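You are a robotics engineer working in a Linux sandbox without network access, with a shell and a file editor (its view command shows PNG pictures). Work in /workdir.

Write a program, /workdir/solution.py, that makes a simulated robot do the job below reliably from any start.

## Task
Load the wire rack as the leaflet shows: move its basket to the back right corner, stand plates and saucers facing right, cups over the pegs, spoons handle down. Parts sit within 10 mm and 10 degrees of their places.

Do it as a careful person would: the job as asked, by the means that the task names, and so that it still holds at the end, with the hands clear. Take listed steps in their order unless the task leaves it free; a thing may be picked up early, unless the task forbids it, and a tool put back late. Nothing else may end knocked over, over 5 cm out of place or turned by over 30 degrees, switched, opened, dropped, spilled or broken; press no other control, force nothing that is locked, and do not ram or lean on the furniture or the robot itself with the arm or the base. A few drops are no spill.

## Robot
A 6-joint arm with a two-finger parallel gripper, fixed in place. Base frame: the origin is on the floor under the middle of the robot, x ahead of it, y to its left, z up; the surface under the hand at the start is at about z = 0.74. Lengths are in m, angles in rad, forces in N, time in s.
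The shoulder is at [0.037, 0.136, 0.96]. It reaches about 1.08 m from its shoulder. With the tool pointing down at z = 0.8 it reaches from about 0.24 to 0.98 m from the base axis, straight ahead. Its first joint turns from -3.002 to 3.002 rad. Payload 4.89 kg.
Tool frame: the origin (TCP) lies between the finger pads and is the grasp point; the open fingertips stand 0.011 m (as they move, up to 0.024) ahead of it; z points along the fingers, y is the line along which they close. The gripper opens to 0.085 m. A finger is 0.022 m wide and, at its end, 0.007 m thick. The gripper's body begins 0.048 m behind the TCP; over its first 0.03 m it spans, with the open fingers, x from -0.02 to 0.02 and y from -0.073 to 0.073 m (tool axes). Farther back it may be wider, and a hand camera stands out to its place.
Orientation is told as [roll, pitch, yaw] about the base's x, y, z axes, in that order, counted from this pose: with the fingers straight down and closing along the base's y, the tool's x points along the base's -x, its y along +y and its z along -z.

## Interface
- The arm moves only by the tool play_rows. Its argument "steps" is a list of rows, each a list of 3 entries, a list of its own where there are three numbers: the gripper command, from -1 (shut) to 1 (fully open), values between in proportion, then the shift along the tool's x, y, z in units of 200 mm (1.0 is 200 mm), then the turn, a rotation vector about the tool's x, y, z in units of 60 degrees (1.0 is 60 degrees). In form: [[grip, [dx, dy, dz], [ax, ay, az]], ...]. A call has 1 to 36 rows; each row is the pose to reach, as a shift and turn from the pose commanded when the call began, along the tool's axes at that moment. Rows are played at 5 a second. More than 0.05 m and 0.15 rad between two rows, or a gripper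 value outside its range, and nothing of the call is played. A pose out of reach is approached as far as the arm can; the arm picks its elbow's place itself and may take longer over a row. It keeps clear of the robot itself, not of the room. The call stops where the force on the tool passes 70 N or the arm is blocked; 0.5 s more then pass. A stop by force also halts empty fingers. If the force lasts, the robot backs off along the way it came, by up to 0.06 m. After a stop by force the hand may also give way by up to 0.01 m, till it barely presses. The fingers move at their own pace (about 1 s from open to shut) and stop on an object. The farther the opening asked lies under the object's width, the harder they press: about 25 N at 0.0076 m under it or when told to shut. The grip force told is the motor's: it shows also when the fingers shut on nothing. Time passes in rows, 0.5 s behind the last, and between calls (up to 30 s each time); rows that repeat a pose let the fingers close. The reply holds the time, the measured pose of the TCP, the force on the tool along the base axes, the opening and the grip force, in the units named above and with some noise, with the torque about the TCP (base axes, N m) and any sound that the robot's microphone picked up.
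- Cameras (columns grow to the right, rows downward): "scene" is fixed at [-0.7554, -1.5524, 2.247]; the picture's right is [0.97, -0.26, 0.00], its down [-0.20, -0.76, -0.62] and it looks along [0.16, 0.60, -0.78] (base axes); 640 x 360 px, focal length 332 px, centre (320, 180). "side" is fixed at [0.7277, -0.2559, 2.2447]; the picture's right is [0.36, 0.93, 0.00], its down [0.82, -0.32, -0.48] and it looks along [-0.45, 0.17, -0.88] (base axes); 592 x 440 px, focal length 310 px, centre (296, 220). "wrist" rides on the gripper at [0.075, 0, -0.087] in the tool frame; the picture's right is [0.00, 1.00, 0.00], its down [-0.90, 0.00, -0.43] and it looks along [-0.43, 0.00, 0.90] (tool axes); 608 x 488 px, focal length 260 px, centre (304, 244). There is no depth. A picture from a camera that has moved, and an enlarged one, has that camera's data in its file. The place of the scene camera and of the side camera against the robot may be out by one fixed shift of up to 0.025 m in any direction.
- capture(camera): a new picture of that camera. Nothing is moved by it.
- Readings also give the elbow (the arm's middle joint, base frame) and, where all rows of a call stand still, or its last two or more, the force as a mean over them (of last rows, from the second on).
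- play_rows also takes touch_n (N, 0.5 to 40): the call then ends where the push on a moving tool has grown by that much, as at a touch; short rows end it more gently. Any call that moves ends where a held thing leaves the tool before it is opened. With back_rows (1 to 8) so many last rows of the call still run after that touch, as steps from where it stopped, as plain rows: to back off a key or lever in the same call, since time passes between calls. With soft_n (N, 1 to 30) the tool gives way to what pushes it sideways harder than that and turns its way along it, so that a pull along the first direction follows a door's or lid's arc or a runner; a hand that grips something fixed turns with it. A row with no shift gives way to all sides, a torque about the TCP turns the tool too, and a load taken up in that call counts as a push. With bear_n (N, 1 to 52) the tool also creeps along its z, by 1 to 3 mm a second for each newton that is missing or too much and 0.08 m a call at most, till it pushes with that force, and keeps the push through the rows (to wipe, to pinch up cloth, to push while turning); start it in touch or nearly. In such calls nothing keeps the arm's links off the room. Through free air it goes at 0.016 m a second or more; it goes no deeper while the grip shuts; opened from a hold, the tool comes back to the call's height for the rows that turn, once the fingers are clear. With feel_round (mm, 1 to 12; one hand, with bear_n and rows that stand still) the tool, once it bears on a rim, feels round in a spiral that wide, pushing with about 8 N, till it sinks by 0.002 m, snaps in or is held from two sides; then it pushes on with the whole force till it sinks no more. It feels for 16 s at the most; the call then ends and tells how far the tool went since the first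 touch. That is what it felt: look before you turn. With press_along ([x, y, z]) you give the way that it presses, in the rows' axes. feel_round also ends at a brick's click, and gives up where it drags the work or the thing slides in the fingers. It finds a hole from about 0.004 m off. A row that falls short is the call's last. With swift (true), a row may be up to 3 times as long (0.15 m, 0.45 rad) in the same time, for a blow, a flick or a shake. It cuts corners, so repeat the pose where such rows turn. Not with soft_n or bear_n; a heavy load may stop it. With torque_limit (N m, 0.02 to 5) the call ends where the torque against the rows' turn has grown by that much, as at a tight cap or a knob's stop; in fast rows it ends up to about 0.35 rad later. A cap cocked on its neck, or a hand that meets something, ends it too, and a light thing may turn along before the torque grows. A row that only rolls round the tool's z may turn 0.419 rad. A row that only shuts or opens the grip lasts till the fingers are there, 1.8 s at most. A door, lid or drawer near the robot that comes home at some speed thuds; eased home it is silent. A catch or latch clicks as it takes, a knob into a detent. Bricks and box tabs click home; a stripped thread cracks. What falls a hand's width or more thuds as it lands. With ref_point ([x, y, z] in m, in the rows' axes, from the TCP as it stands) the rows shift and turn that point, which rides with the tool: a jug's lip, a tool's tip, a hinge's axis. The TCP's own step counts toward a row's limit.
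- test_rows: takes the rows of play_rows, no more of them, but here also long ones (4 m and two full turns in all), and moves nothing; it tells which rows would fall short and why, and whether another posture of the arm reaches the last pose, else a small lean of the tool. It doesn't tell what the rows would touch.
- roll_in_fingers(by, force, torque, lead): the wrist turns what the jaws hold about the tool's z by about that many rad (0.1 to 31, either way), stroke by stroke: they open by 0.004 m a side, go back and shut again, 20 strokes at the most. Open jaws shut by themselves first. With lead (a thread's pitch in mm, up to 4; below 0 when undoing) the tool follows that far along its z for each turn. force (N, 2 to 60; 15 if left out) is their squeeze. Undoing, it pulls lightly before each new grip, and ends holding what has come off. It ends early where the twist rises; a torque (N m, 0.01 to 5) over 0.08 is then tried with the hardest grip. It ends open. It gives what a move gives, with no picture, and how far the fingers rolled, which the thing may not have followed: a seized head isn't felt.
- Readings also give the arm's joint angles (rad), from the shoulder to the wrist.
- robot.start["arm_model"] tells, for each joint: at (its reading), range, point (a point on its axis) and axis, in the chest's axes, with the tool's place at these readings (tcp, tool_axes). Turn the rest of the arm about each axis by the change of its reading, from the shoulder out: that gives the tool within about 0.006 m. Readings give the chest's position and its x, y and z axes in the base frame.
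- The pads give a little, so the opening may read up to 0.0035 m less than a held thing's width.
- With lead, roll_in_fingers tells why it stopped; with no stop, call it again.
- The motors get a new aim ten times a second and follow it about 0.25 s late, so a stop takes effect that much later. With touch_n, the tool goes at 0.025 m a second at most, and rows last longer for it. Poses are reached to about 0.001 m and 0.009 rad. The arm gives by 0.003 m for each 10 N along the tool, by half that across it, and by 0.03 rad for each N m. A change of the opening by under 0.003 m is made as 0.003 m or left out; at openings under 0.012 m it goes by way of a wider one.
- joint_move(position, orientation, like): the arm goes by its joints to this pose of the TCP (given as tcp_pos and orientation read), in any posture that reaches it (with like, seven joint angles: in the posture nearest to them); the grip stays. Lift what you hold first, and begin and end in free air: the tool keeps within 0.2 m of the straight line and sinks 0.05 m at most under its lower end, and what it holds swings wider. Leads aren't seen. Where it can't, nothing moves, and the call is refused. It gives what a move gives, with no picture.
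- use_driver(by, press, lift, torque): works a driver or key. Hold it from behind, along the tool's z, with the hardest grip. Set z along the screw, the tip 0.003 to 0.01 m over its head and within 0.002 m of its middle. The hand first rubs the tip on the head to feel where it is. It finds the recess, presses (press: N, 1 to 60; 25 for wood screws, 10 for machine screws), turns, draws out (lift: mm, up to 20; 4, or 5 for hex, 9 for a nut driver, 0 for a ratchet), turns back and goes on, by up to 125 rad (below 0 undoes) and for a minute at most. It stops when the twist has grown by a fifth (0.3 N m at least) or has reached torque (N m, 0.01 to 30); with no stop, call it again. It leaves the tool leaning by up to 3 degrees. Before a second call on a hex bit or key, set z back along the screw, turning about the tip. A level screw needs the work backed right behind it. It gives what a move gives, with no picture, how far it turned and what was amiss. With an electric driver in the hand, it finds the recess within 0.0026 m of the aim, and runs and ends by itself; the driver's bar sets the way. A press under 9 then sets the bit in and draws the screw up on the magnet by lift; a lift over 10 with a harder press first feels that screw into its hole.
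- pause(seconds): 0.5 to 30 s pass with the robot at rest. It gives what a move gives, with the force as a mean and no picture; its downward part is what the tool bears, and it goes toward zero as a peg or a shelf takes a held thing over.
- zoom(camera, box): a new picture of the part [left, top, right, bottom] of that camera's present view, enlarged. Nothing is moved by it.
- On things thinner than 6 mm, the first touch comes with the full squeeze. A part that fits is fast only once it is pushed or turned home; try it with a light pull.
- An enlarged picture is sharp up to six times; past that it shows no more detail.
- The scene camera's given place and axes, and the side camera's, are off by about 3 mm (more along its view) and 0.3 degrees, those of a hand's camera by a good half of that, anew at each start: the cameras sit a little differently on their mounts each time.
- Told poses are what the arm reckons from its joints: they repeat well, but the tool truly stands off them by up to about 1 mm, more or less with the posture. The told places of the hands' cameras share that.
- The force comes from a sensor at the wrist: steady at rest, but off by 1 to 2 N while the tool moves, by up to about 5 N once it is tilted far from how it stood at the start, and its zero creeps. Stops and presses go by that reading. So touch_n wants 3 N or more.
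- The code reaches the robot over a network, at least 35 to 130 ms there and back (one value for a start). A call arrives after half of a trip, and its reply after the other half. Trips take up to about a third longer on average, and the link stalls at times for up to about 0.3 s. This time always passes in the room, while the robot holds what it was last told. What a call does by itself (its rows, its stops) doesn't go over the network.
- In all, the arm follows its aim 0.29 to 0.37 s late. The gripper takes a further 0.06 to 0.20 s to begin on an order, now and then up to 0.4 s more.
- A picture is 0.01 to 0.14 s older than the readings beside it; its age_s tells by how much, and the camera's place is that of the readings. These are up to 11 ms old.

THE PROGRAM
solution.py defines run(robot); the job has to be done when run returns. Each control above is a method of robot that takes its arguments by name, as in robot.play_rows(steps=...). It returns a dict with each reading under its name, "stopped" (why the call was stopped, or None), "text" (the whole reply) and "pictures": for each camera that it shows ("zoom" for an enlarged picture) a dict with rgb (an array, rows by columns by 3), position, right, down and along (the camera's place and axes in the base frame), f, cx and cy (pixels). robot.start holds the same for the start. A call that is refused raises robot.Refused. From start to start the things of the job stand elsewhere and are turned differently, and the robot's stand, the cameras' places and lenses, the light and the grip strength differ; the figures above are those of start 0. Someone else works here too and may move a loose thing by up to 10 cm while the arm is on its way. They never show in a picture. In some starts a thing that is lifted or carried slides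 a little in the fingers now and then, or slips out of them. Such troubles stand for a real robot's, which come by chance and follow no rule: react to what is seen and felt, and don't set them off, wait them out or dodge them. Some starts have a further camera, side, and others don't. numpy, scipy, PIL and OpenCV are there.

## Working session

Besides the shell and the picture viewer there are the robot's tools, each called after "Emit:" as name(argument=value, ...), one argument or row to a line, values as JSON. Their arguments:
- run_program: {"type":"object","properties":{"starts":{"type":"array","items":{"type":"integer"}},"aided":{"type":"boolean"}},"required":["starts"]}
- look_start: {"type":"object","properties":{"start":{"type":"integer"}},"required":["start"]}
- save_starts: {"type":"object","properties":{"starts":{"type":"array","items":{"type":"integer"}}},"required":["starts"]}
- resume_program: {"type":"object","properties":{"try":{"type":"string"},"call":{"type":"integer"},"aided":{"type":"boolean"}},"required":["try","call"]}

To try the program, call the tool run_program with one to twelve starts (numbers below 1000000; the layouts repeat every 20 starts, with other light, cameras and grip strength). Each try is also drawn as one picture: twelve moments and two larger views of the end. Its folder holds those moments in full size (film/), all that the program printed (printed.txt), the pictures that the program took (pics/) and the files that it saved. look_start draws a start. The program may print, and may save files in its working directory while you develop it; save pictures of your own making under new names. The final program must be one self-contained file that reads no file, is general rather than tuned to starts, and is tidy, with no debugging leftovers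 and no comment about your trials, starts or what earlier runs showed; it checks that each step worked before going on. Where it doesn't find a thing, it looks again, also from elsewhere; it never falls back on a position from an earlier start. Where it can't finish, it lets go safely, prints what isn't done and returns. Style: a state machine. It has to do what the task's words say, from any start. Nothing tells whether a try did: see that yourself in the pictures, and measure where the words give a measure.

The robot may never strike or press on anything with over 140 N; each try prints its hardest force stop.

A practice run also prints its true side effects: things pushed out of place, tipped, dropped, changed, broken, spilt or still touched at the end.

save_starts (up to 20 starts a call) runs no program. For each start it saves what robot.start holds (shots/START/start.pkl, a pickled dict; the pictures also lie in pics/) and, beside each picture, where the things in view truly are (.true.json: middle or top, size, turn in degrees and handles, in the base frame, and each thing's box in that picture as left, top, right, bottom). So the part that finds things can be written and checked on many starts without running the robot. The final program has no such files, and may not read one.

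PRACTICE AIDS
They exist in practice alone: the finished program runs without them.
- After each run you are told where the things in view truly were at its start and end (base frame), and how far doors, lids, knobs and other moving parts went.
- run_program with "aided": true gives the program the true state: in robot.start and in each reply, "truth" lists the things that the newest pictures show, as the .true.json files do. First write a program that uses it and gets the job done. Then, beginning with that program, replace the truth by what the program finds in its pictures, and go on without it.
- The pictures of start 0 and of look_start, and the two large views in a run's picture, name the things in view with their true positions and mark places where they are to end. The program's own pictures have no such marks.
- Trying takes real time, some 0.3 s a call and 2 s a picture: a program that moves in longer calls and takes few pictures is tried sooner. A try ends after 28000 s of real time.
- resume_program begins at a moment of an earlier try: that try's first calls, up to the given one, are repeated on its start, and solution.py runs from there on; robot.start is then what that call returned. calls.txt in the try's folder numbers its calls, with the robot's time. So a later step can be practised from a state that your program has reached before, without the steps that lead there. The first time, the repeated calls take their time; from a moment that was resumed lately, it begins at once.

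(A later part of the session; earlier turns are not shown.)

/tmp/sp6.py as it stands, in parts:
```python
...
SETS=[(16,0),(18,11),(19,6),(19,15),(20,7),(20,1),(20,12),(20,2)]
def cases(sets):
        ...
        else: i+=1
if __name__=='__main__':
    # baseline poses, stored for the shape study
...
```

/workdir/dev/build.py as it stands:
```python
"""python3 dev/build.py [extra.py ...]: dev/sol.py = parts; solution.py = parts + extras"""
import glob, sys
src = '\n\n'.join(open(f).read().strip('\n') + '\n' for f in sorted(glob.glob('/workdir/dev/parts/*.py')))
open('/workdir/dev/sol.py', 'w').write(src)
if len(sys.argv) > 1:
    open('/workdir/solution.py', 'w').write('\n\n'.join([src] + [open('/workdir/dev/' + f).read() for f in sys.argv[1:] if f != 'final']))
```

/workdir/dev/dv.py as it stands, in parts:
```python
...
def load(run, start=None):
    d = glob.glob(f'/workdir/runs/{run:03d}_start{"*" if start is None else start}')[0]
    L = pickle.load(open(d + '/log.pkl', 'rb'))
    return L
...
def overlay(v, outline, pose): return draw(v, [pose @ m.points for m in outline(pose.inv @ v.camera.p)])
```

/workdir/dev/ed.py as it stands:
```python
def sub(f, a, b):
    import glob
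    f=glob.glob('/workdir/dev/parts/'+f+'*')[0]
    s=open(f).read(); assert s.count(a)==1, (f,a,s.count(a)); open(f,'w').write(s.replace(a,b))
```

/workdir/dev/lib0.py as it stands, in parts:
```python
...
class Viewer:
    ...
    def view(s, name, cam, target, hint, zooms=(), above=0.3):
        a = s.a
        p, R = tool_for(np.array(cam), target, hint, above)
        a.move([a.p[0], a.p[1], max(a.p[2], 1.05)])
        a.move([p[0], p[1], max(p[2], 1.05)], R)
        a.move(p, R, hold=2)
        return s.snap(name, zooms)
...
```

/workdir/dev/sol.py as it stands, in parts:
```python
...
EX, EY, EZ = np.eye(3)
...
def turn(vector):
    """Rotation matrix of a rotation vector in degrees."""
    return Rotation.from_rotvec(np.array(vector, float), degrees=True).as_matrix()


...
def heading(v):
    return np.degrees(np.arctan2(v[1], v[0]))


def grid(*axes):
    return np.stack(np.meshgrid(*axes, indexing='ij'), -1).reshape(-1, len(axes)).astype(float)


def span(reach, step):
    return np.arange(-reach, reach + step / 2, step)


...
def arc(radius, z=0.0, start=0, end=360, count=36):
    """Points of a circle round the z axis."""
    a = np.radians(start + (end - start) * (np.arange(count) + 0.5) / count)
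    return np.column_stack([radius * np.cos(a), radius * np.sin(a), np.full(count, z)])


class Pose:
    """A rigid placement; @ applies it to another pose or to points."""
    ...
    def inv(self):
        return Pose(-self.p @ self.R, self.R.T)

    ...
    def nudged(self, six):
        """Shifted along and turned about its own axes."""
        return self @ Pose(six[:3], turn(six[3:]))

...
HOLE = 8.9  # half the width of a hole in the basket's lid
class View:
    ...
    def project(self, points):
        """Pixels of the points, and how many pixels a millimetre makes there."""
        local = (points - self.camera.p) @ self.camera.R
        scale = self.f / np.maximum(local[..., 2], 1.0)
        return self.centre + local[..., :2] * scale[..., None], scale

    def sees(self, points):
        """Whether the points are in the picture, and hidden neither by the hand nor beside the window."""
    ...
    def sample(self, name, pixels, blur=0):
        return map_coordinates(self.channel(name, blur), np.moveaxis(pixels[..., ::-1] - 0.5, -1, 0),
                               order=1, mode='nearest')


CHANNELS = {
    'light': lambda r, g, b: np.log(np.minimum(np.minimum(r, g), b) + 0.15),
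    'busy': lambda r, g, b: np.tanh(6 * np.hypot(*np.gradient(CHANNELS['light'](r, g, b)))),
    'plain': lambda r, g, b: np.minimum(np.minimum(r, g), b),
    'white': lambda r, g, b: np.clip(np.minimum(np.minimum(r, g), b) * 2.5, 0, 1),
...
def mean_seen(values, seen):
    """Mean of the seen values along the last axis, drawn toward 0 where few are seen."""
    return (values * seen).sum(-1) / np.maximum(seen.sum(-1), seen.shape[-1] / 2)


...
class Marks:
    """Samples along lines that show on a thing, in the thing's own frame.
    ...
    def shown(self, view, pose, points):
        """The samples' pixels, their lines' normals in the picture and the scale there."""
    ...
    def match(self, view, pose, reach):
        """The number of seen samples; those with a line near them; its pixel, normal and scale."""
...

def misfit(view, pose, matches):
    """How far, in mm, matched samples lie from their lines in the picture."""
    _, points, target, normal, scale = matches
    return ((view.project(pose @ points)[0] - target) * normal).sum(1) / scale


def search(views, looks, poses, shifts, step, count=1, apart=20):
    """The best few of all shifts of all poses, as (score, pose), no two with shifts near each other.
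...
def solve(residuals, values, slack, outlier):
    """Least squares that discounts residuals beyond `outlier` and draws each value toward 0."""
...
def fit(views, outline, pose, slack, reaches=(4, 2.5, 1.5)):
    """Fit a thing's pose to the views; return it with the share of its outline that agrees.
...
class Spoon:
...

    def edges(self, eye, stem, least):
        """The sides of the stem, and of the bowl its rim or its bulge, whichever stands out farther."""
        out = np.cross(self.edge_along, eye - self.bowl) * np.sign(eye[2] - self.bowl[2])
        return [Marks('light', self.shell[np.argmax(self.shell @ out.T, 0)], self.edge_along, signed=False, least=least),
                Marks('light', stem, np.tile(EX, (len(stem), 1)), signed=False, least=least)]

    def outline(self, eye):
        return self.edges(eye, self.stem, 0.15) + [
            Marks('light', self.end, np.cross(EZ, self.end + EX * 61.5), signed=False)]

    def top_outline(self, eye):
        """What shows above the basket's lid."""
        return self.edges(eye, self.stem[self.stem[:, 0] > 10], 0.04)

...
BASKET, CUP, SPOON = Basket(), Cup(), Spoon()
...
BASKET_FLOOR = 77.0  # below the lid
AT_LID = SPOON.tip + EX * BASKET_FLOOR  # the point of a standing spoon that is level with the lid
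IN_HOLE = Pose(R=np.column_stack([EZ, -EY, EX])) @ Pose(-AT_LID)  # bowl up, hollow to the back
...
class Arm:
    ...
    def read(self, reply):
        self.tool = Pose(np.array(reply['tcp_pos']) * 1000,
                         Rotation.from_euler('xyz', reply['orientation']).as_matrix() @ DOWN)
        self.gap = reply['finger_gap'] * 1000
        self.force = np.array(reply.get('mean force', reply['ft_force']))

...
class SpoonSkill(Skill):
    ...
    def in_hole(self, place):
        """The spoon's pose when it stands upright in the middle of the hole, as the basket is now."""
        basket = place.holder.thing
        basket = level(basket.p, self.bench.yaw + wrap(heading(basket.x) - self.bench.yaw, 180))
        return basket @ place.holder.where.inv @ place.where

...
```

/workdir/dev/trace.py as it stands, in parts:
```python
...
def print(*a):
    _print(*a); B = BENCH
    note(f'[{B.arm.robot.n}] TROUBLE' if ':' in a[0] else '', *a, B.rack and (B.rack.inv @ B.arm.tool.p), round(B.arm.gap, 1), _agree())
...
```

View /tmp/m1.png

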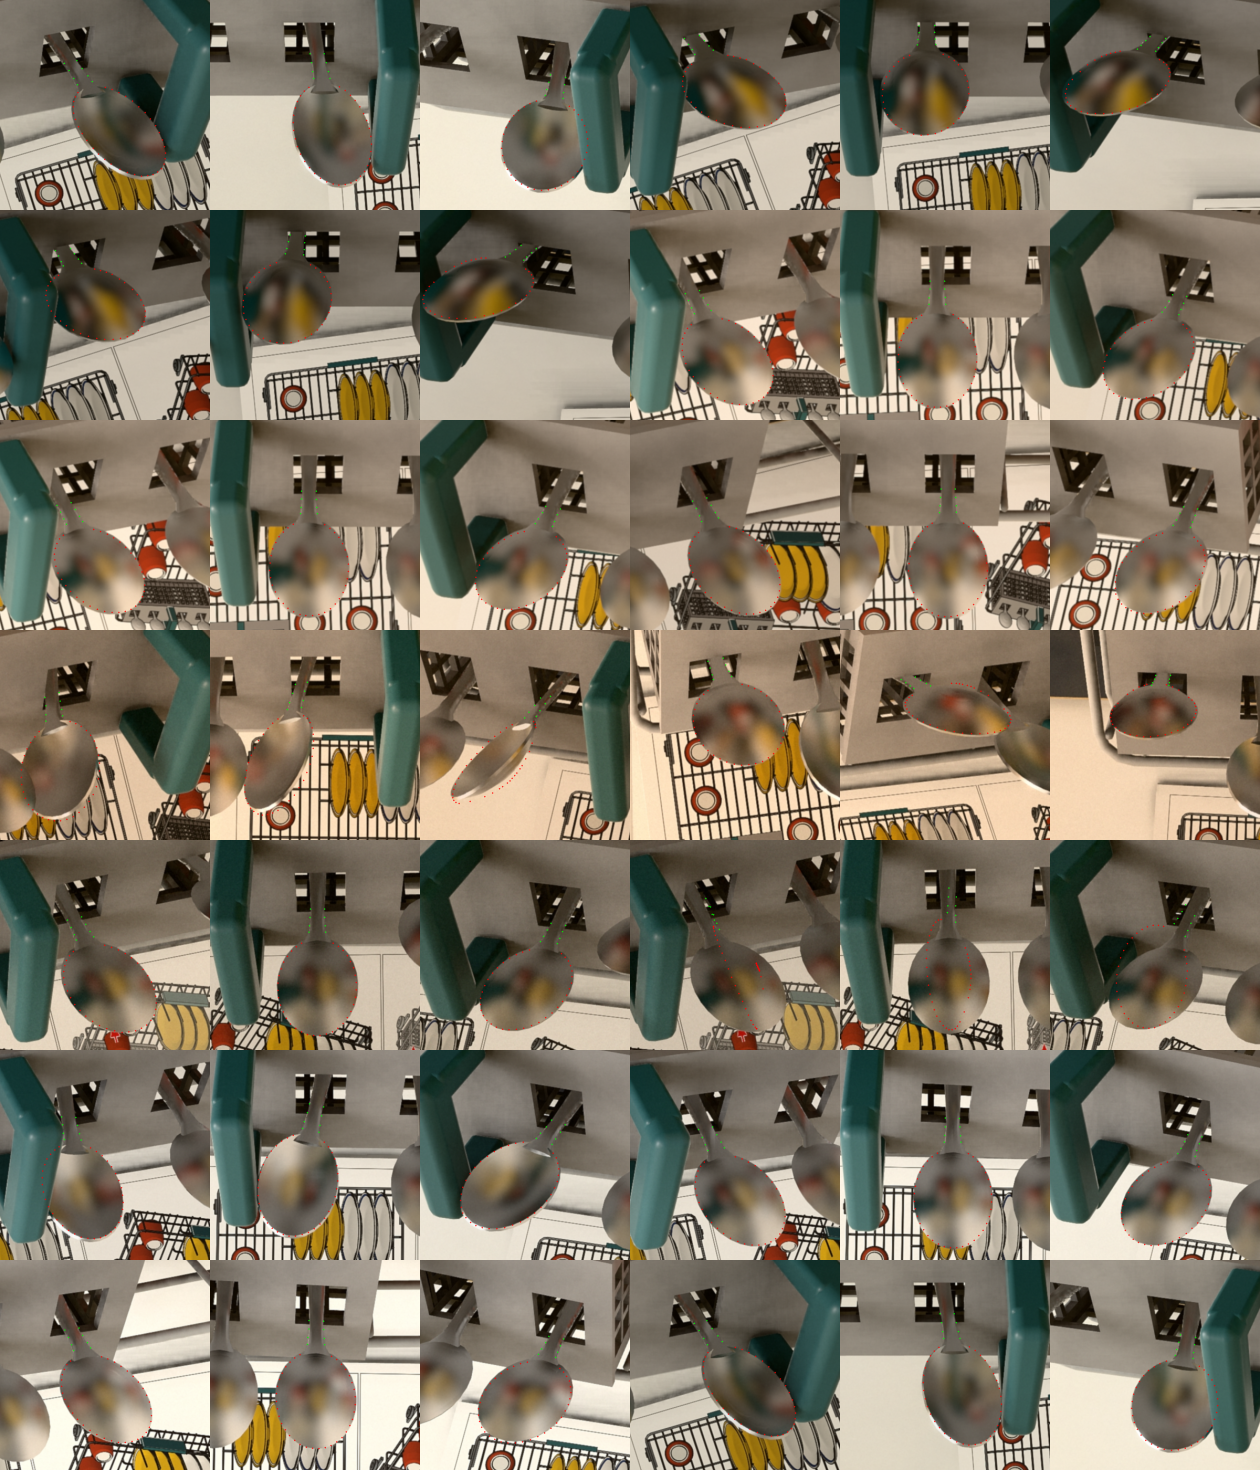

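```bash
cd /workdir && python3 - <<'E'
exec(open('/workdir/dev/ed.py').read())
sub('20', '''CHANNELS = {
''', '''def sharp_edges(image):
    """Complex numbers: the size tells that a sharp edge is there, the angle is twice that of its normal."""
    down, right = np.gradient(image)
    slope = np.hypot(down, right)
    sharp = np.tanh(np.maximum(slope - cv2.GaussianBlur(slope, (0, 0), 3), 0) / SHARP)
    return sharp * np.exp(2j * np.arctan2(down, right))


SHARP = 0.012
CHANNELS = {
''')
sub('20', '''    'plain':''', '''    'upright edges': lambda r, g, b: sharp_edges(CHANNELS['light'](r, g, b)).real,
    'slanted edges': lambda r, g, b: sharp_edges(CHANNELS['light'](r, g, b)).imag,
    'plain':''')
sub('20', '''def misfit(view''', '''class Contour(Marks):
    """Edges that are told from reflections and clutter by their sharpness and direction."""

    def score(self, view, pose, shifts, step):
        points = pose @ self.points + shifts[:, None]
        pixels, normal, scale = self.shown(view, pose, points)
        blur, (nx, ny) = max(round(step * scale.mean() / 3), 1), np.moveaxis(normal, -1, 0)
        along = (view.sample('upright edges', pixels, blur) * (nx * nx - ny * ny)
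                 + view.sample('slanted edges', pixels, blur) * 2 * nx * ny)
        return self.WEIGHT * mean_seen(along, view.sees(points)) * len(self.points) / 36
    WEIGHT = 3


def misfit(view''')
sub('40', '''    def edges(self, eye, stem, least):''', '''    def edges(self, eye, stem, kind, least):''')
sub('40', '''[Marks('light', self.shell[''', '''[kind('light', self.shell[''')
sub('40', '''                Marks('light', stem, np.tile''', '''                kind('light', stem, np.tile''')
sub('40', "self.edges(eye, self.stem, 0.15)", "self.edges(eye, self.stem, Marks, 0.15)")
sub('40', "self.stem[:, 0] > 10], 0.04)", "self.stem[:, 0] > 10], Contour, 0.04)")
E
cat > /tmp/sp12.py <<'E'
exec(open('/tmp/sp6.py').read().split("if __name__")[0])
HARD={(16,0,986),(19,6,733),(19,6,756),(19,6,902),(20,12,539),(20,12,743),(18,11,443),(18,11,636),(20,1,669),(20,2,489),(20,1,543),(20,2,516),(20,2,659)}
CS=[c for c in cases(SETS) if c[0] in HARD]
for sharp,w,inside in ((0.012,3,-1.5),(0.006,3,-1.5),(0.006,3,0),(0.025,3,-0.7)):
  sol.SHARP=sharp; Contour.WEIGHT=w; SPOON.inside.weight=inside; res=[]
  for key,place,t,off,rack,vs in CS:
    for v in vs: v.channels={}
    goal=place.skill.in_hole(place); facing=180*(place.left.z@goal.z<0)
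    shifts=grid([0],span(7.5,1.5),span(7.5,1.5))@goal.R.T
    poses=[]
    for back,aside,twist in grid(span(12,6),span(12,6),span(80,20)):
        R=turn((0,-back,aside))@turn(EX*(facing+twist)); foot=SPOON.tip-R[:,0]*BASKET_FLOOR*[0,1,1]
        poses.append(goal@Pose(foot,R)@Pose(-SPOON.tip))
    out=[]
    for sc,p in search(vs,SPOON.top_looks,poses,shifts,1.5,4,3):
        q,a=fit(vs,SPOON.top_outline,p,SPOON.upright,(2.5,2,1.5))
        sc2=search(vs,SPOON.top_looks,[q],np.zeros((1,3)),0)[0][0]
        err=rack.R.T@(q@(0,0,-2.4)-t['c']-off)
        out.append(f"{sc:.2f}/{a:.2f}/{sc2:.2f}/{heading((rack.inv@q).z):.0f}{'*' if abs(err).max()<3.5 else ' '}")
    print(sharp,inside,key,*out)
E
time python3 /tmp/sp12.py
```

```text
0.012 -1.5 (16, 0, 986) 0.46/0.87/1.54/169* 0.44/0.85/1.54/170* 0.42/0.67/1.14/167* 0.35/0.83/1.20/169*
0.012 -1.5 (18, 11, 443) 0.48/0.80/1.05/-1  0.38/0.79/0.89/-4  0.29/0.89/1.42/2* 0.21/0.64/0.47/38 
0.012 -1.5 (18, 11, 636) 0.39/0.73/0.98/-3  0.25/0.89/1.21/1* 0.14/0.58/0.38/12  0.13/0.55/0.21/-22 
0.012 -1.5 (19, 6, 733) 0.46/0.78/0.97/-0* 0.35/0.77/0.74/-0* 0.34/0.70/1.00/2* 0.29/0.59/0.62/-4 
0.012 -1.5 (19, 6, 756) 0.45/0.76/1.00/-2* 0.41/0.74/0.88/2  0.36/0.80/0.89/-2* 0.29/0.77/0.62/-1*
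0.012 -1.5 (19, 6, 902) 0.48/0.66/0.94/0* 0.38/0.70/0.87/3* 0.34/0.74/0.69/1* 0.32/0.61/0.61/-5 
0.012 -1.5 (20, 1, 543) 0.49/0.83/1.19/-146* 0.47/0.81/1.19/-147* 0.28/0.56/0.57/-119  0.27/0.62/0.48/-103 
0.012 -1.5 (20, 1, 669) 0.27/0.71/0.73/1  0.21/0.76/0.98/1* 0.19/0.77/0.75/1  0.17/0.72/0.66/6 
0.012 -1.5 (20, 12, 539) 0.54/0.86/1.05/2* 0.34/0.87/0.95/1* 0.31/0.87/0.86/3* 0.29/0.73/0.82/-3 
0.012 -1.5 (20, 12, 743) 0.37/0.88/0.98/2* 0.34/0.77/0.69/6  0.34/0.85/0.89/-0* 0.24/0.89/0.97/2*
0.012 -1.5 (20, 2, 489) 0.51/0.83/1.68/174* 0.50/0.81/1.40/174* 0.31/0.61/0.60/180  0.30/0.67/0.51/161 
0.012 -1.5 (20, 2, 516) 0.48/0.84/0.95/-1* 0.34/0.86/0.88/-2* 0.14/0.70/0.60/2  0.10/0.57/0.26/76 
0.012 -1.5 (20, 2, 659) 0.46/0.83/0.70/-4* 0.35/0.79/0.61/-5  0.32/0.87/0.59/-3  0.24/0.86/0.90/-2 
0.006 -1.5 (16, 0, 986) 0.51/0.87/1.60/169* 0.47/0.85/1.60/170* 0.44/0.67/1.17/167* 0.40/0.83/1.26/169*
0.006 -1.5 (18, 11, 443) 0.53/0.80/1.12/-1  0.42/0.79/0.95/-4  0.34/0.89/1.47/2* 0.29/0.64/0.58/38 
0.006 -1.5 (18, 11, 636) 0.43/0.73/1.03/-3  0.31/0.89/1.26/1* 0.21/0.55/0.35/84  0.18/0.55/0.25/-22 
0.006 -1.5 (19, 6, 733) 0.49/0.78/1.02/-0* 0.37/0.77/0.79/-0* 0.35/0.70/1.06/2* 0.30/0.59/0.64/-4 
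0.006 -1.5 (19, 6, 756) 0.47/0.76/1.04/-2* 0.44/0.74/0.92/2  0.38/0.80/0.93/-2* 0.31/0.77/0.65/-1*
0.006 -1.5 (19, 6, 902) 0.50/0.66/0.99/0* 0.39/0.70/0.90/3* 0.35/0.74/0.72/1* 0.33/0.61/0.63/-5 
0.006 -1.5 (20, 1, 543) 0.53/0.83/1.24/-146* 0.51/0.81/1.24/-147* 0.30/0.56/0.59/-119  0.29/0.62/0.50/-103 
0.006 -1.5 (20, 1, 669) 0.30/0.71/0.78/1  0.24/0.76/1.03/1* 0.22/0.77/0.79/1  0.20/0.72/0.70/6 
0.006 -1.5 (20, 12, 539) 0.56/0.86/1.08/2* 0.36/0.87/0.97/1* 0.32/0.87/0.89/3* 0.30/0.73/0.83/-3 
0.006 -1.5 (20, 12, 743) 0.39/0.88/1.01/2* 0.35/0.85/0.91/-0* 0.34/0.77/0.69/6  0.24/0.89/1.00/2*
0.006 -1.5 (20, 2, 489) 0.54/0.83/1.73/174* 0.53/0.81/1.45/174* 0.33/0.61/0.63/180  0.33/0.67/0.55/161 
0.006 -1.5 (20, 2, 516) 0.50/0.84/0.99/-1* 0.34/0.86/0.91/-2* 0.15/0.70/0.61/2  0.12/0.57/0.28/76 
0.006 -1.5 (20, 2, 659) 0.48/0.83/0.74/-4* 0.36/0.79/0.63/-5  0.34/0.87/0.62/-3  0.24/0.86/0.93/-2 
0.006 0 (16, 0, 986) 0.66/0.87/1.73/169* 0.65/0.85/1.73/170* 0.58/0.67/1.29/167* 0.53/0.56/0.68/-167 
0.006 0 (18, 11, 443) 0.72/0.80/1.30/-1  0.63/0.89/1.65/2* 0.61/0.79/1.13/-4  0.55/0.64/0.84/38 
0.006 0 (18, 11, 636) 0.63/0.73/1.23/-3  0.62/0.89/1.45/1* 0.46/0.55/0.76/-3  0.45/0.55/0.66/82 
0.006 0 (19, 6, 733) 0.62/0.78/1.14/-0* 0.53/0.77/0.90/-0* 0.48/0.60/0.53/84* 0.47/0.70/1.17/2*
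0.006 0 (19, 6, 756) 0.58/0.76/1.16/-2* 0.55/0.74/1.04/2  0.50/0.80/1.06/-2* 0.47/0.77/0.78/-1*
0.006 0 (19, 6, 902) 0.60/0.66/1.09/0* 0.48/0.70/0.99/3* 0.48/0.74/0.82/1* 0.44/0.61/0.74/-5 
0.006 0 (20, 1, 543) 0.71/0.83/1.48/-146* 0.65/0.81/1.46/-147* 0.48/0.57/0.72/-125  0.45/0.56/0.75/-119 
0.006 0 (20, 1, 669) 0.52/0.71/0.96/1  0.49/0.72/0.82/5  0.48/0.76/1.22/1* 0.45/0.77/0.99/1 
0.006 0 (20, 12, 539) 0.73/0.86/1.23/2* 0.54/0.87/1.13/1* 0.47/0.87/1.04/3* 0.47/0.73/0.99/-3 
0.006 0 (20, 12, 743) 0.56/0.88/1.16/2* 0.52/0.77/0.87/6  0.51/0.85/1.08/-0* 0.44/0.89/1.16/2*
0.006 0 (20, 2, 489) 0.68/0.83/1.86/174* 0.65/0.81/1.58/174* 0.50/0.66/0.97/179  0.50/0.81/1.25/173*
0.006 0 (20, 2, 516) 0.62/0.84/1.11/-1* 0.47/0.86/1.03/-2* 0.32/0.70/0.74/2  0.31/0.57/0.45/76 
0.006 0 (20, 2, 659) 0.59/0.83/0.84/-4* 0.48/0.87/0.74/-3  0.45/0.79/0.73/-5  0.36/0.64/0.74/1 
0.025 -0.7 (16, 0, 986) 0.47/0.87/1.51/169* 0.47/0.85/1.51/170* 0.45/0.67/1.13/167* 0.35/0.83/1.17/169*
0.025 -0.7 (18, 11, 443) 0.51/0.80/1.04/-1  0.42/0.79/0.88/-4  0.38/0.89/1.42/2* 0.27/0.63/0.55/3 
0.025 -0.7 (18, 11, 636) 0.43/0.73/0.98/-3  0.34/0.89/1.22/1* 0.24/0.52/0.45/19  0.23/0.55/0.53/-3 
0.025 -0.7 (19, 6, 733) 0.47/0.78/0.94/-0* 0.39/0.77/0.72/-0* 0.36/0.70/0.97/2* 0.33/0.59/0.63/-4 
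0.025 -0.7 (19, 6, 756) 0.45/0.76/0.97/-2* 0.43/0.74/0.85/2  0.39/0.80/0.86/-2* 0.34/0.77/0.62/-1*
0.025 -0.7 (19, 6, 902) 0.48/0.66/0.90/0* 0.39/0.70/0.86/3* 0.37/0.74/0.66/1* 0.35/0.61/0.62/-5 
0.025 -0.7 (20, 1, 543) 0.52/0.83/1.21/-146* 0.48/0.81/1.20/-147* 0.34/0.57/0.58/-125  0.33/0.56/0.59/-119 
0.025 -0.7 (20, 1, 669) 0.34/0.71/0.76/1  0.29/0.76/1.00/1* 0.27/0.72/0.69/6  0.26/0.77/0.77/1 
0.025 -0.7 (20, 12, 539) 0.59/0.86/1.06/2* 0.40/0.87/0.97/1* 0.37/0.87/0.89/3* 0.35/0.73/0.87/-3 
0.025 -0.7 (20, 12, 743) 0.43/0.88/1.00/2* 0.41/0.77/0.75/6  0.40/0.85/0.93/-0* 0.32/0.89/0.98/2*
0.025 -0.7 (20, 2, 489) 0.53/0.83/1.65/174* 0.52/0.81/1.39/174* 0.37/0.61/0.64/180  0.34/0.67/0.55/161 
0.025 -0.7 (20, 2, 516) 0.51/0.84/0.93/-1* 0.39/0.86/0.89/-2* 0.22/0.70/0.63/2  0.17/0.57/0.31/76 
0.025 -0.7 (20, 2, 659) 0.47/0.83/0.69/-4* 0.38/0.79/0.61/-5  0.36/0.87/0.60/-3  0.27/0.86/0.89/-2 
real	1m56.748s
user	1m55.789s
sys	0m1.096s
```

```bash
cd /workdir && cat > /tmp/sp13.py <<'E'
exec(open('/tmp/sp6.py').read().split("if __name__")[0])
part=int(sys.argv[1]); res={}
sol.SHARP=0.008; SPOON.inside.weight=0
for key,place,t,off,rack,vs in cases(SETS[part::2]):
    goal=place.skill.in_hole(place); facing=180*(place.left.z@goal.z<0)
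    shifts=grid([0],span(7.5,1.5),span(7.5,1.5))@goal.R.T
    poses=[]
    for back,aside,twist in grid(span(12,6),span(12,6),span(80,20)):
        R=turn((0,-back,aside))@turn(EX*(facing+twist)); foot=SPOON.tip-R[:,0]*BASKET_FLOOR*[0,1,1]
        poses.append(goal@Pose(foot,R)@Pose(-SPOON.tip))
    out=[]
    for sc,p in search(vs,SPOON.top_outline,poses,shifts,1.5,4,3):
        q,a=fit(vs,SPOON.top_outline,p,SPOON.upright,(2.5,2,1.5))
        sc2=search(vs,SPOON.top_outline,[q],np.zeros((1,3)),0)[0][0]
        out.append((sc,a,sc2,q.p,q.R))
    res[key]=out
pickle.dump(res,open(f'/tmp/c{part}.pkl','wb'))
E
python3 dev/build.py; (OMP_NUM_THREADS=1 python3 /tmp/sp13.py 0 > /tmp/o0 2>&1 &  sleep 3; OMP_NUM_THREADS=1 python3 /tmp/sp13.py 1 > /tmp/o1 2>&1; wait); cat /tmp/o0 /tmp/o1
cat > /tmp/sp14.py <<'E'
exec(open('/tmp/sp6.py').read().split("if __name__")[0])
sol.SHARP=0.008
C={**pickle.load(open('/tmp/c0.pkl','rb')),**pickle.load(open('/tmp/c1.pkl','rb'))}
neckM=SPOON.neck[0]; neckC=Contour('light',neckM.points,neckM.along,signed=False); busy=SPOON.neck[1]
Z=np.zeros((1,3))
def lean(vs,pose,hole,looks,r,step):
    for v in vs: v.window=hole
    poses=[pose@Pose(SPOON.bowl,turn(a))@Pose(-SPOON.bowl) for a in grid([0],span(r[0],step),span(r[1],step))]
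    poses=[p for p in poses if np.all(abs(hole.inv@(p@AT_LID))[:2]<(HOLE-1,HOLE-2))] or [pose]
    return search(vs,looks,poses,Z,0)[0][1]
stats={}; J=[]
for key,place,t,off,rack,vs in cases(SETS):
    c=max(C[key],key=lambda c:c[2]); q=Pose(c[3],c[4])
    if key in ((20,1,602),(20,1,763)): q=q.nudged((0,0,1.6,180,0,0))
    place.holder.thing=fit(vs,BASKET.outline,place.holder.thing,(3,3,0.5,0,0,1),(4,3,2,1.5))[0]
    hole=place.skill.in_hole(place)@IN_HOLE.inv
    V_={'raw':q}
    V_['old']=lean(vs,q,hole,lambda e:[neckM,busy],(4,7),0.5)
    V_['C']=lean(vs,q,hole,lambda e:[neckC],(10,14),1)
    V_['C+b']=w=lean(vs,q,hole,lambda e:[neckC,busy],(10,14),1)
    w=fit(vs,SPOON.top_outline,w,(2,6,6,25,0.3,0.3),(2,1.5))[0]
    V_['C+b,fit']=w
    V_['C+b,fit,again']=w2=lean(vs,w,hole,lambda e:[neckC,busy],(2,2),0.5)
    for k,p in V_.items():
        l=rack.inv@p; err=rack.R.T@(p@(0,0,-2.4)-t['c']-off); dl=-np.degrees(np.arcsin(l.z[2]))-(t['tilt']-90)
        stats.setdefault(k,[]).append((key,[*err,dl],c[2],c[1]))
    J.append((key,heading((rack.inv@w2).z),w2.p,w2.R))
pickle.dump(J,open('/tmp/J.pkl','wb'))
for k,s in stats.items():
    a=np.array([x[1] for x in s]); print(k,a.mean(0),a.std(0)*10,[(x[0],np.round(x[1],1).tolist()) for x in s if max(abs(np.array(x[1])[:2]))>2.2 or abs(x[1][3])>3.2][:8])
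print(np.sort([x[2] for x in s])[:10]*100,np.sort([x[3] for x in s])[:10]*100)
E
time python3 /tmp/sp14.py
```

```text
raw [-1.6 -0.3 -0.6  1.1] [11.5 10.5  5.  21.4] [((16, 0, 449), [-2.5, -0.6, -0.8, 2.6]), ((16, 0, 476), [-3.4, -2.3, -0.7, 2.6]), ((16, 0, 530), [-2.3, -0.6, -0.7, 0.3]), ((16, 0, 804), [-2.6, 0.6, -0.9, 1.3]), ((18, 11, 119), [-3.0, -0.7, -0.4, 0.9]), ((18, 11, 146), [-2.8, -0.5, -0.2, 1.6]), ((18, 11, 361), [-2.5, -0.2, -0.4, 1.6]), ((18, 11, 416), [-2.8, 2.4, -0.0, 2.2])]
old [-0.4 -0.  -0.8 -0.3] [ 9.6  6.1  4.3 15. ] [((19, 6, 789), [-3.3, -3.1, -1.6, -10.5]), ((19, 6, 914), [-6.2, -1.8, -1.2, -12.2])]
C [-0.3 -0.  -0.8 -0.4] [14.4  6.5  4.7 17.6] [((19, 6, 544), [2.3, -0.3, -0.6, -1.8]), ((19, 6, 599), [2.7, -0.3, -1.3, 1.9]), ((19, 6, 739), [-9.2, -2.1, 1.9, 11.1]), ((19, 6, 789), [-7.3, -3.4, -0.7, -9.5]), ((19, 6, 914), [-8.2, -2.8, -0.8, -10.7])]
C+b [-0.2  0.  -0.8 -0.5] [ 8.5  5.3  4.4 18.1] [((19, 6, 544), [2.3, -0.3, -0.6, -1.8]), ((19, 6, 599), [2.7, -0.3, -1.3, 1.9]), ((19, 6, 789), [-1.4, -1.0, -1.7, -13.5]), ((19, 6, 914), [-0.9, -1.3, -2.1, -13.6])]
C+b,fit [-0.3  0.  -0.5 -0.5] [ 8.7  5.2  5.2 18. ] [((19, 6, 599), [2.5, -0.2, -1.0, 1.8]), ((19, 6, 789), [-1.1, -1.2, -1.4, -13.6]), ((19, 6, 914), [-1.1, -1.3, -1.8, -13.5])]
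C+b,fit,again [-0.2  0.  -0.6 -0.6] [ 8.5  5.3  5.1 17.7] [((19, 6, 599), [2.9, -0.3, -1.0, 2.3]), ((19, 6, 789), [-1.1, -1.2, -1.4, -13.6]), ((19, 6, 914), [-1.5, -1.2, -1.7, -13.5])]
[83.  83.  87.5 88.8 90.3 95.5 95.9 96.4 97.8 98.5] [53.  57.6 65.9 69.7 71.2 71.2 71.2 72.  72.7 73.5]
real	2m48.387s
user	2m48.003s
sys	0m0.483s
```

```bash
cd /workdir && cat > /tmp/sp15.py <<'E'
exec(open('/tmp/sp6.py').read().split("if __name__")[0])
sol.SHARP=0.008
C={**pickle.load(open('/tmp/c0.pkl','rb')),**pickle.load(open('/tmp/c1.pkl','rb'))}
rows=[]
for key,place,t,off,rack,vs in cases([(19,6)]):
    if key[2] not in (789,914,739): continue
    print(key,[(round(c[0],2),round(c[1],2),round(c[2],2),round(heading((rack.inv@Pose(c[3],c[4])).z)),rack.R.T@(Pose(c[3],c[4])@(0,0,-2.4)-t['c']-off)) for c in C[key]])
    c=max(C[key],key=lambda c:c[2]); q=Pose(c[3],c[4])
    rows.append(np.hstack([overlay(v,SPOON.top_outline,q)[44:444,104:504] for v in vs]))
cv2.imwrite('/tmp/m1.png',np.vstack(rows)[...,::-1])
E
python3 /tmp/sp15.py | sed 's/np.float64//g'
```

```text
(19, 6, 739) [((0.75), (0.78), (1.12), 1, array([-2.4, -0.3,  0.2])), ((0.51), (0.73), (1.3), 3, array([-2.2, -2.6,  0.1])), ((0.51), (0.82), (1.08), 0, array([-2.4,  1.3,  0.1])), ((0.48), (0.8), (0.97), 0, array([-3.4,  0.9, -0.2]))]
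(19, 6, 789) [((0.53), (0.7), (0.82), 4, array([-1.9, -6.7, -0. ])), ((0.53), (0.53), (0.83), 80, array([-1.4, -1. , -1.7])), ((0.51), (0.57), (0.75), 79, array([-6.2, -1. , -3.4])), ((0.48), (0.55), (0.57), 76, array([-7.4, -6.3, -1.2]))]
(19, 6, 914) [((0.54), (0.69), (0.88), 5, array([-1.7, -7. ,  0.2])), ((0.52), (0.58), (0.89), 81, array([-1.7, -1.2, -2. ])), ((0.49), (0.61), (0.43), 81, array([-3.3, -6.7, -1.7])), ((0.48), (0.58), (0.88), 81, array([-6.3, -1.3, -3.1]))]
```

View /tmp/m1.png

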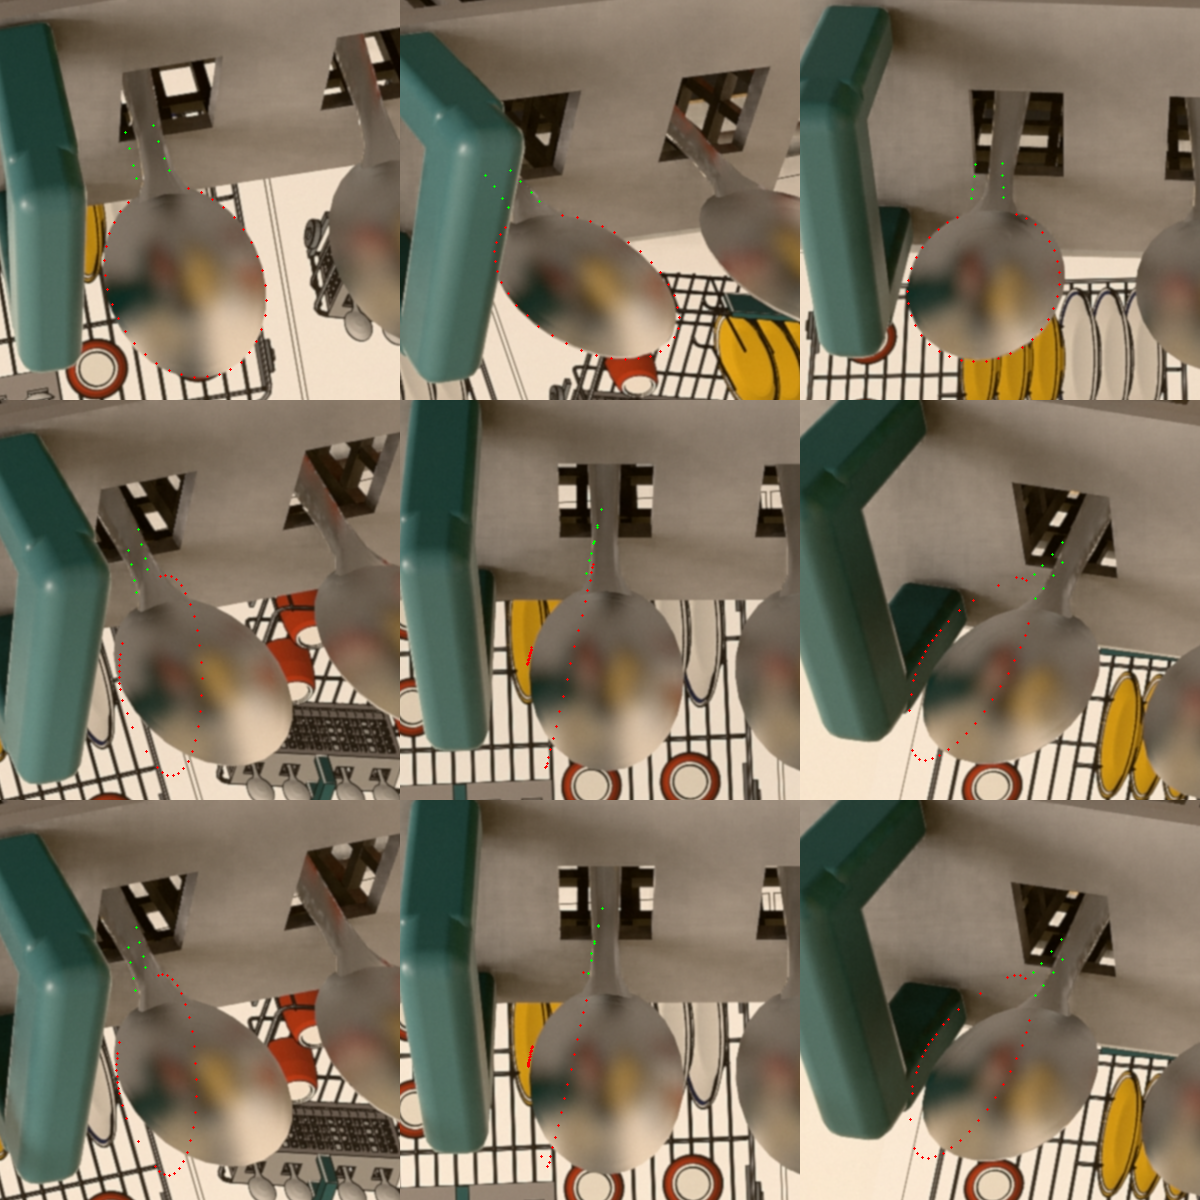

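```bash
cd /workdir && cat > /tmp/sp16.py <<'E'
exec(open('/tmp/sp6.py').read().split("if __name__")[0])
J={j[0]:j for j in pickle.load(open('/tmp/J.pkl','rb'))}
D=[]
for key,place,t,off,rack,vs in cases(SETS):
    if key in ((19,6,789),(19,6,914)): continue
    q=Pose(J[key][2],J[key][3])
    place.holder.thing=fit(vs,BASKET.outline,place.holder.thing,(3,3,0.5,0,0,1),(4,3,2,1.5))[0]
    hole=place.skill.in_hole(place)@IN_HOLE.inv
    D.append((key,q,hole,vs,abs(J[key][1])>90))
tip=np.array([(hole.inv@(q@SPOON.tip))[2] for key,q,hole,vs,f in D]); F=np.array([d[4] for d in D])
print('tip z front',np.median(tip[F]),tip[F].std(),'back',np.median(tip[~F]),tip[~F].std())
# gather edge points (rays) per view, then fit the shape
obs=[]
for key,q,hole,vs,f in D[::2]+[d for d in D[1::2] if d[4]]:
    o=[]
    for v in vs:
        m=SPOON.top_outline(q.inv@v.camera.p)[0]; idx=np.arange(36)
        n,pts,target,normal,scale=m.match(v,q,1.8)
        keep=[int(np.argmin(np.linalg.norm(m.points-p,axis=1))) for p in pts]
        o.append((v,np.array(keep),target,normal,scale))
    obs.append((q,hole,o))
circle=arc(1,0,-160,160,36); fine=arc(1,0,count=120)
def shell(x):
    cx,a,b,z,d,p,th=x
    return np.concatenate([np.array([cx,0,z])+fine*[a,b,0]]+[np.array([cx,0,z-th])+fine*[a,b,0]*s-EZ*d*(1-s**p) for s in np.linspace(1,0.1,14)])
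def res(x,report=False):
    S=shell(x); out=[]; mv=[]
    for q,hole,o in obs:
        r=[];A=[]
        for v,keep,target,normal,scale in o:
            px=v.project(q@S)[0]; c=v.project(q@SPOON.bowl)[0]
            nn=normal*np.sign(((target-c)*normal).sum(1))[:,None]
            r.append(((px@nn.T).max(0)-(target*nn).sum(1))/scale)
            A.append(np.column_stack([((v.project(q@SPOON.bowl+e)[0]-c)@nn.T)/scale for e in np.eye(3)]))
        r=np.concatenate(r);A=np.concatenate(A); w=np.ones(len(r))
        for _ in range(4):
            s=-np.linalg.solve(A.T*w@A,A.T*w@r); w=1/(1+((r+A@s)/0.3)**2)
        e=r+A@s; out.append(np.sign(e)*np.sqrt(np.log1p((e/0.3)**2))); mv.append((hole.inv@(q@SPOON.tip+s))[2])
        out.append([(mv[-1]+77)*1.0])
    if report: print('tip',np.mean(mv),np.std(mv))
    return np.concatenate(out)
x0=np.array([46,20.5,13.5,0.8,7.5,2,0.01]); print((res(x0,True)**2).mean())
f=lambda y:res(np.array([y[0],y[1],y[2],0.8,y[3],y[4],y[5]]))
r=least_squares(f,[46,20.5,13.5,7,2,0.5],diff_step=1e-2,max_nfev=12); print(np.round(r.x,2).tolist(),(r.fun**2).mean())
f=lambda y:res(np.array([y[0],y[1],y[2],0.8,y[3],y[4],0]))
r=least_squares(f,[46,20.5,13.5,7,2],diff_step=1e-2,max_nfev=12); print(np.round(r.x,2).tolist(),(r.fun**2).mean())
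E
time python3 /tmp/sp16.py
```

```text
tip z front -77.8349197750137 0.4560440186151088 back -77.74226650395377 0.34499035201087896
tip -77.991247941425 0.46226044395228383
1.0743856586777383
[44.63, 21.1, 13.89, 6.67, 2.25, 0.09] 0.7699770104530947
[44.57, 21.14, 13.89, 6.77, 2.21] 0.7745228899596138
real	0m21.422s
user	0m18.706s
sys	0m3.289s
```

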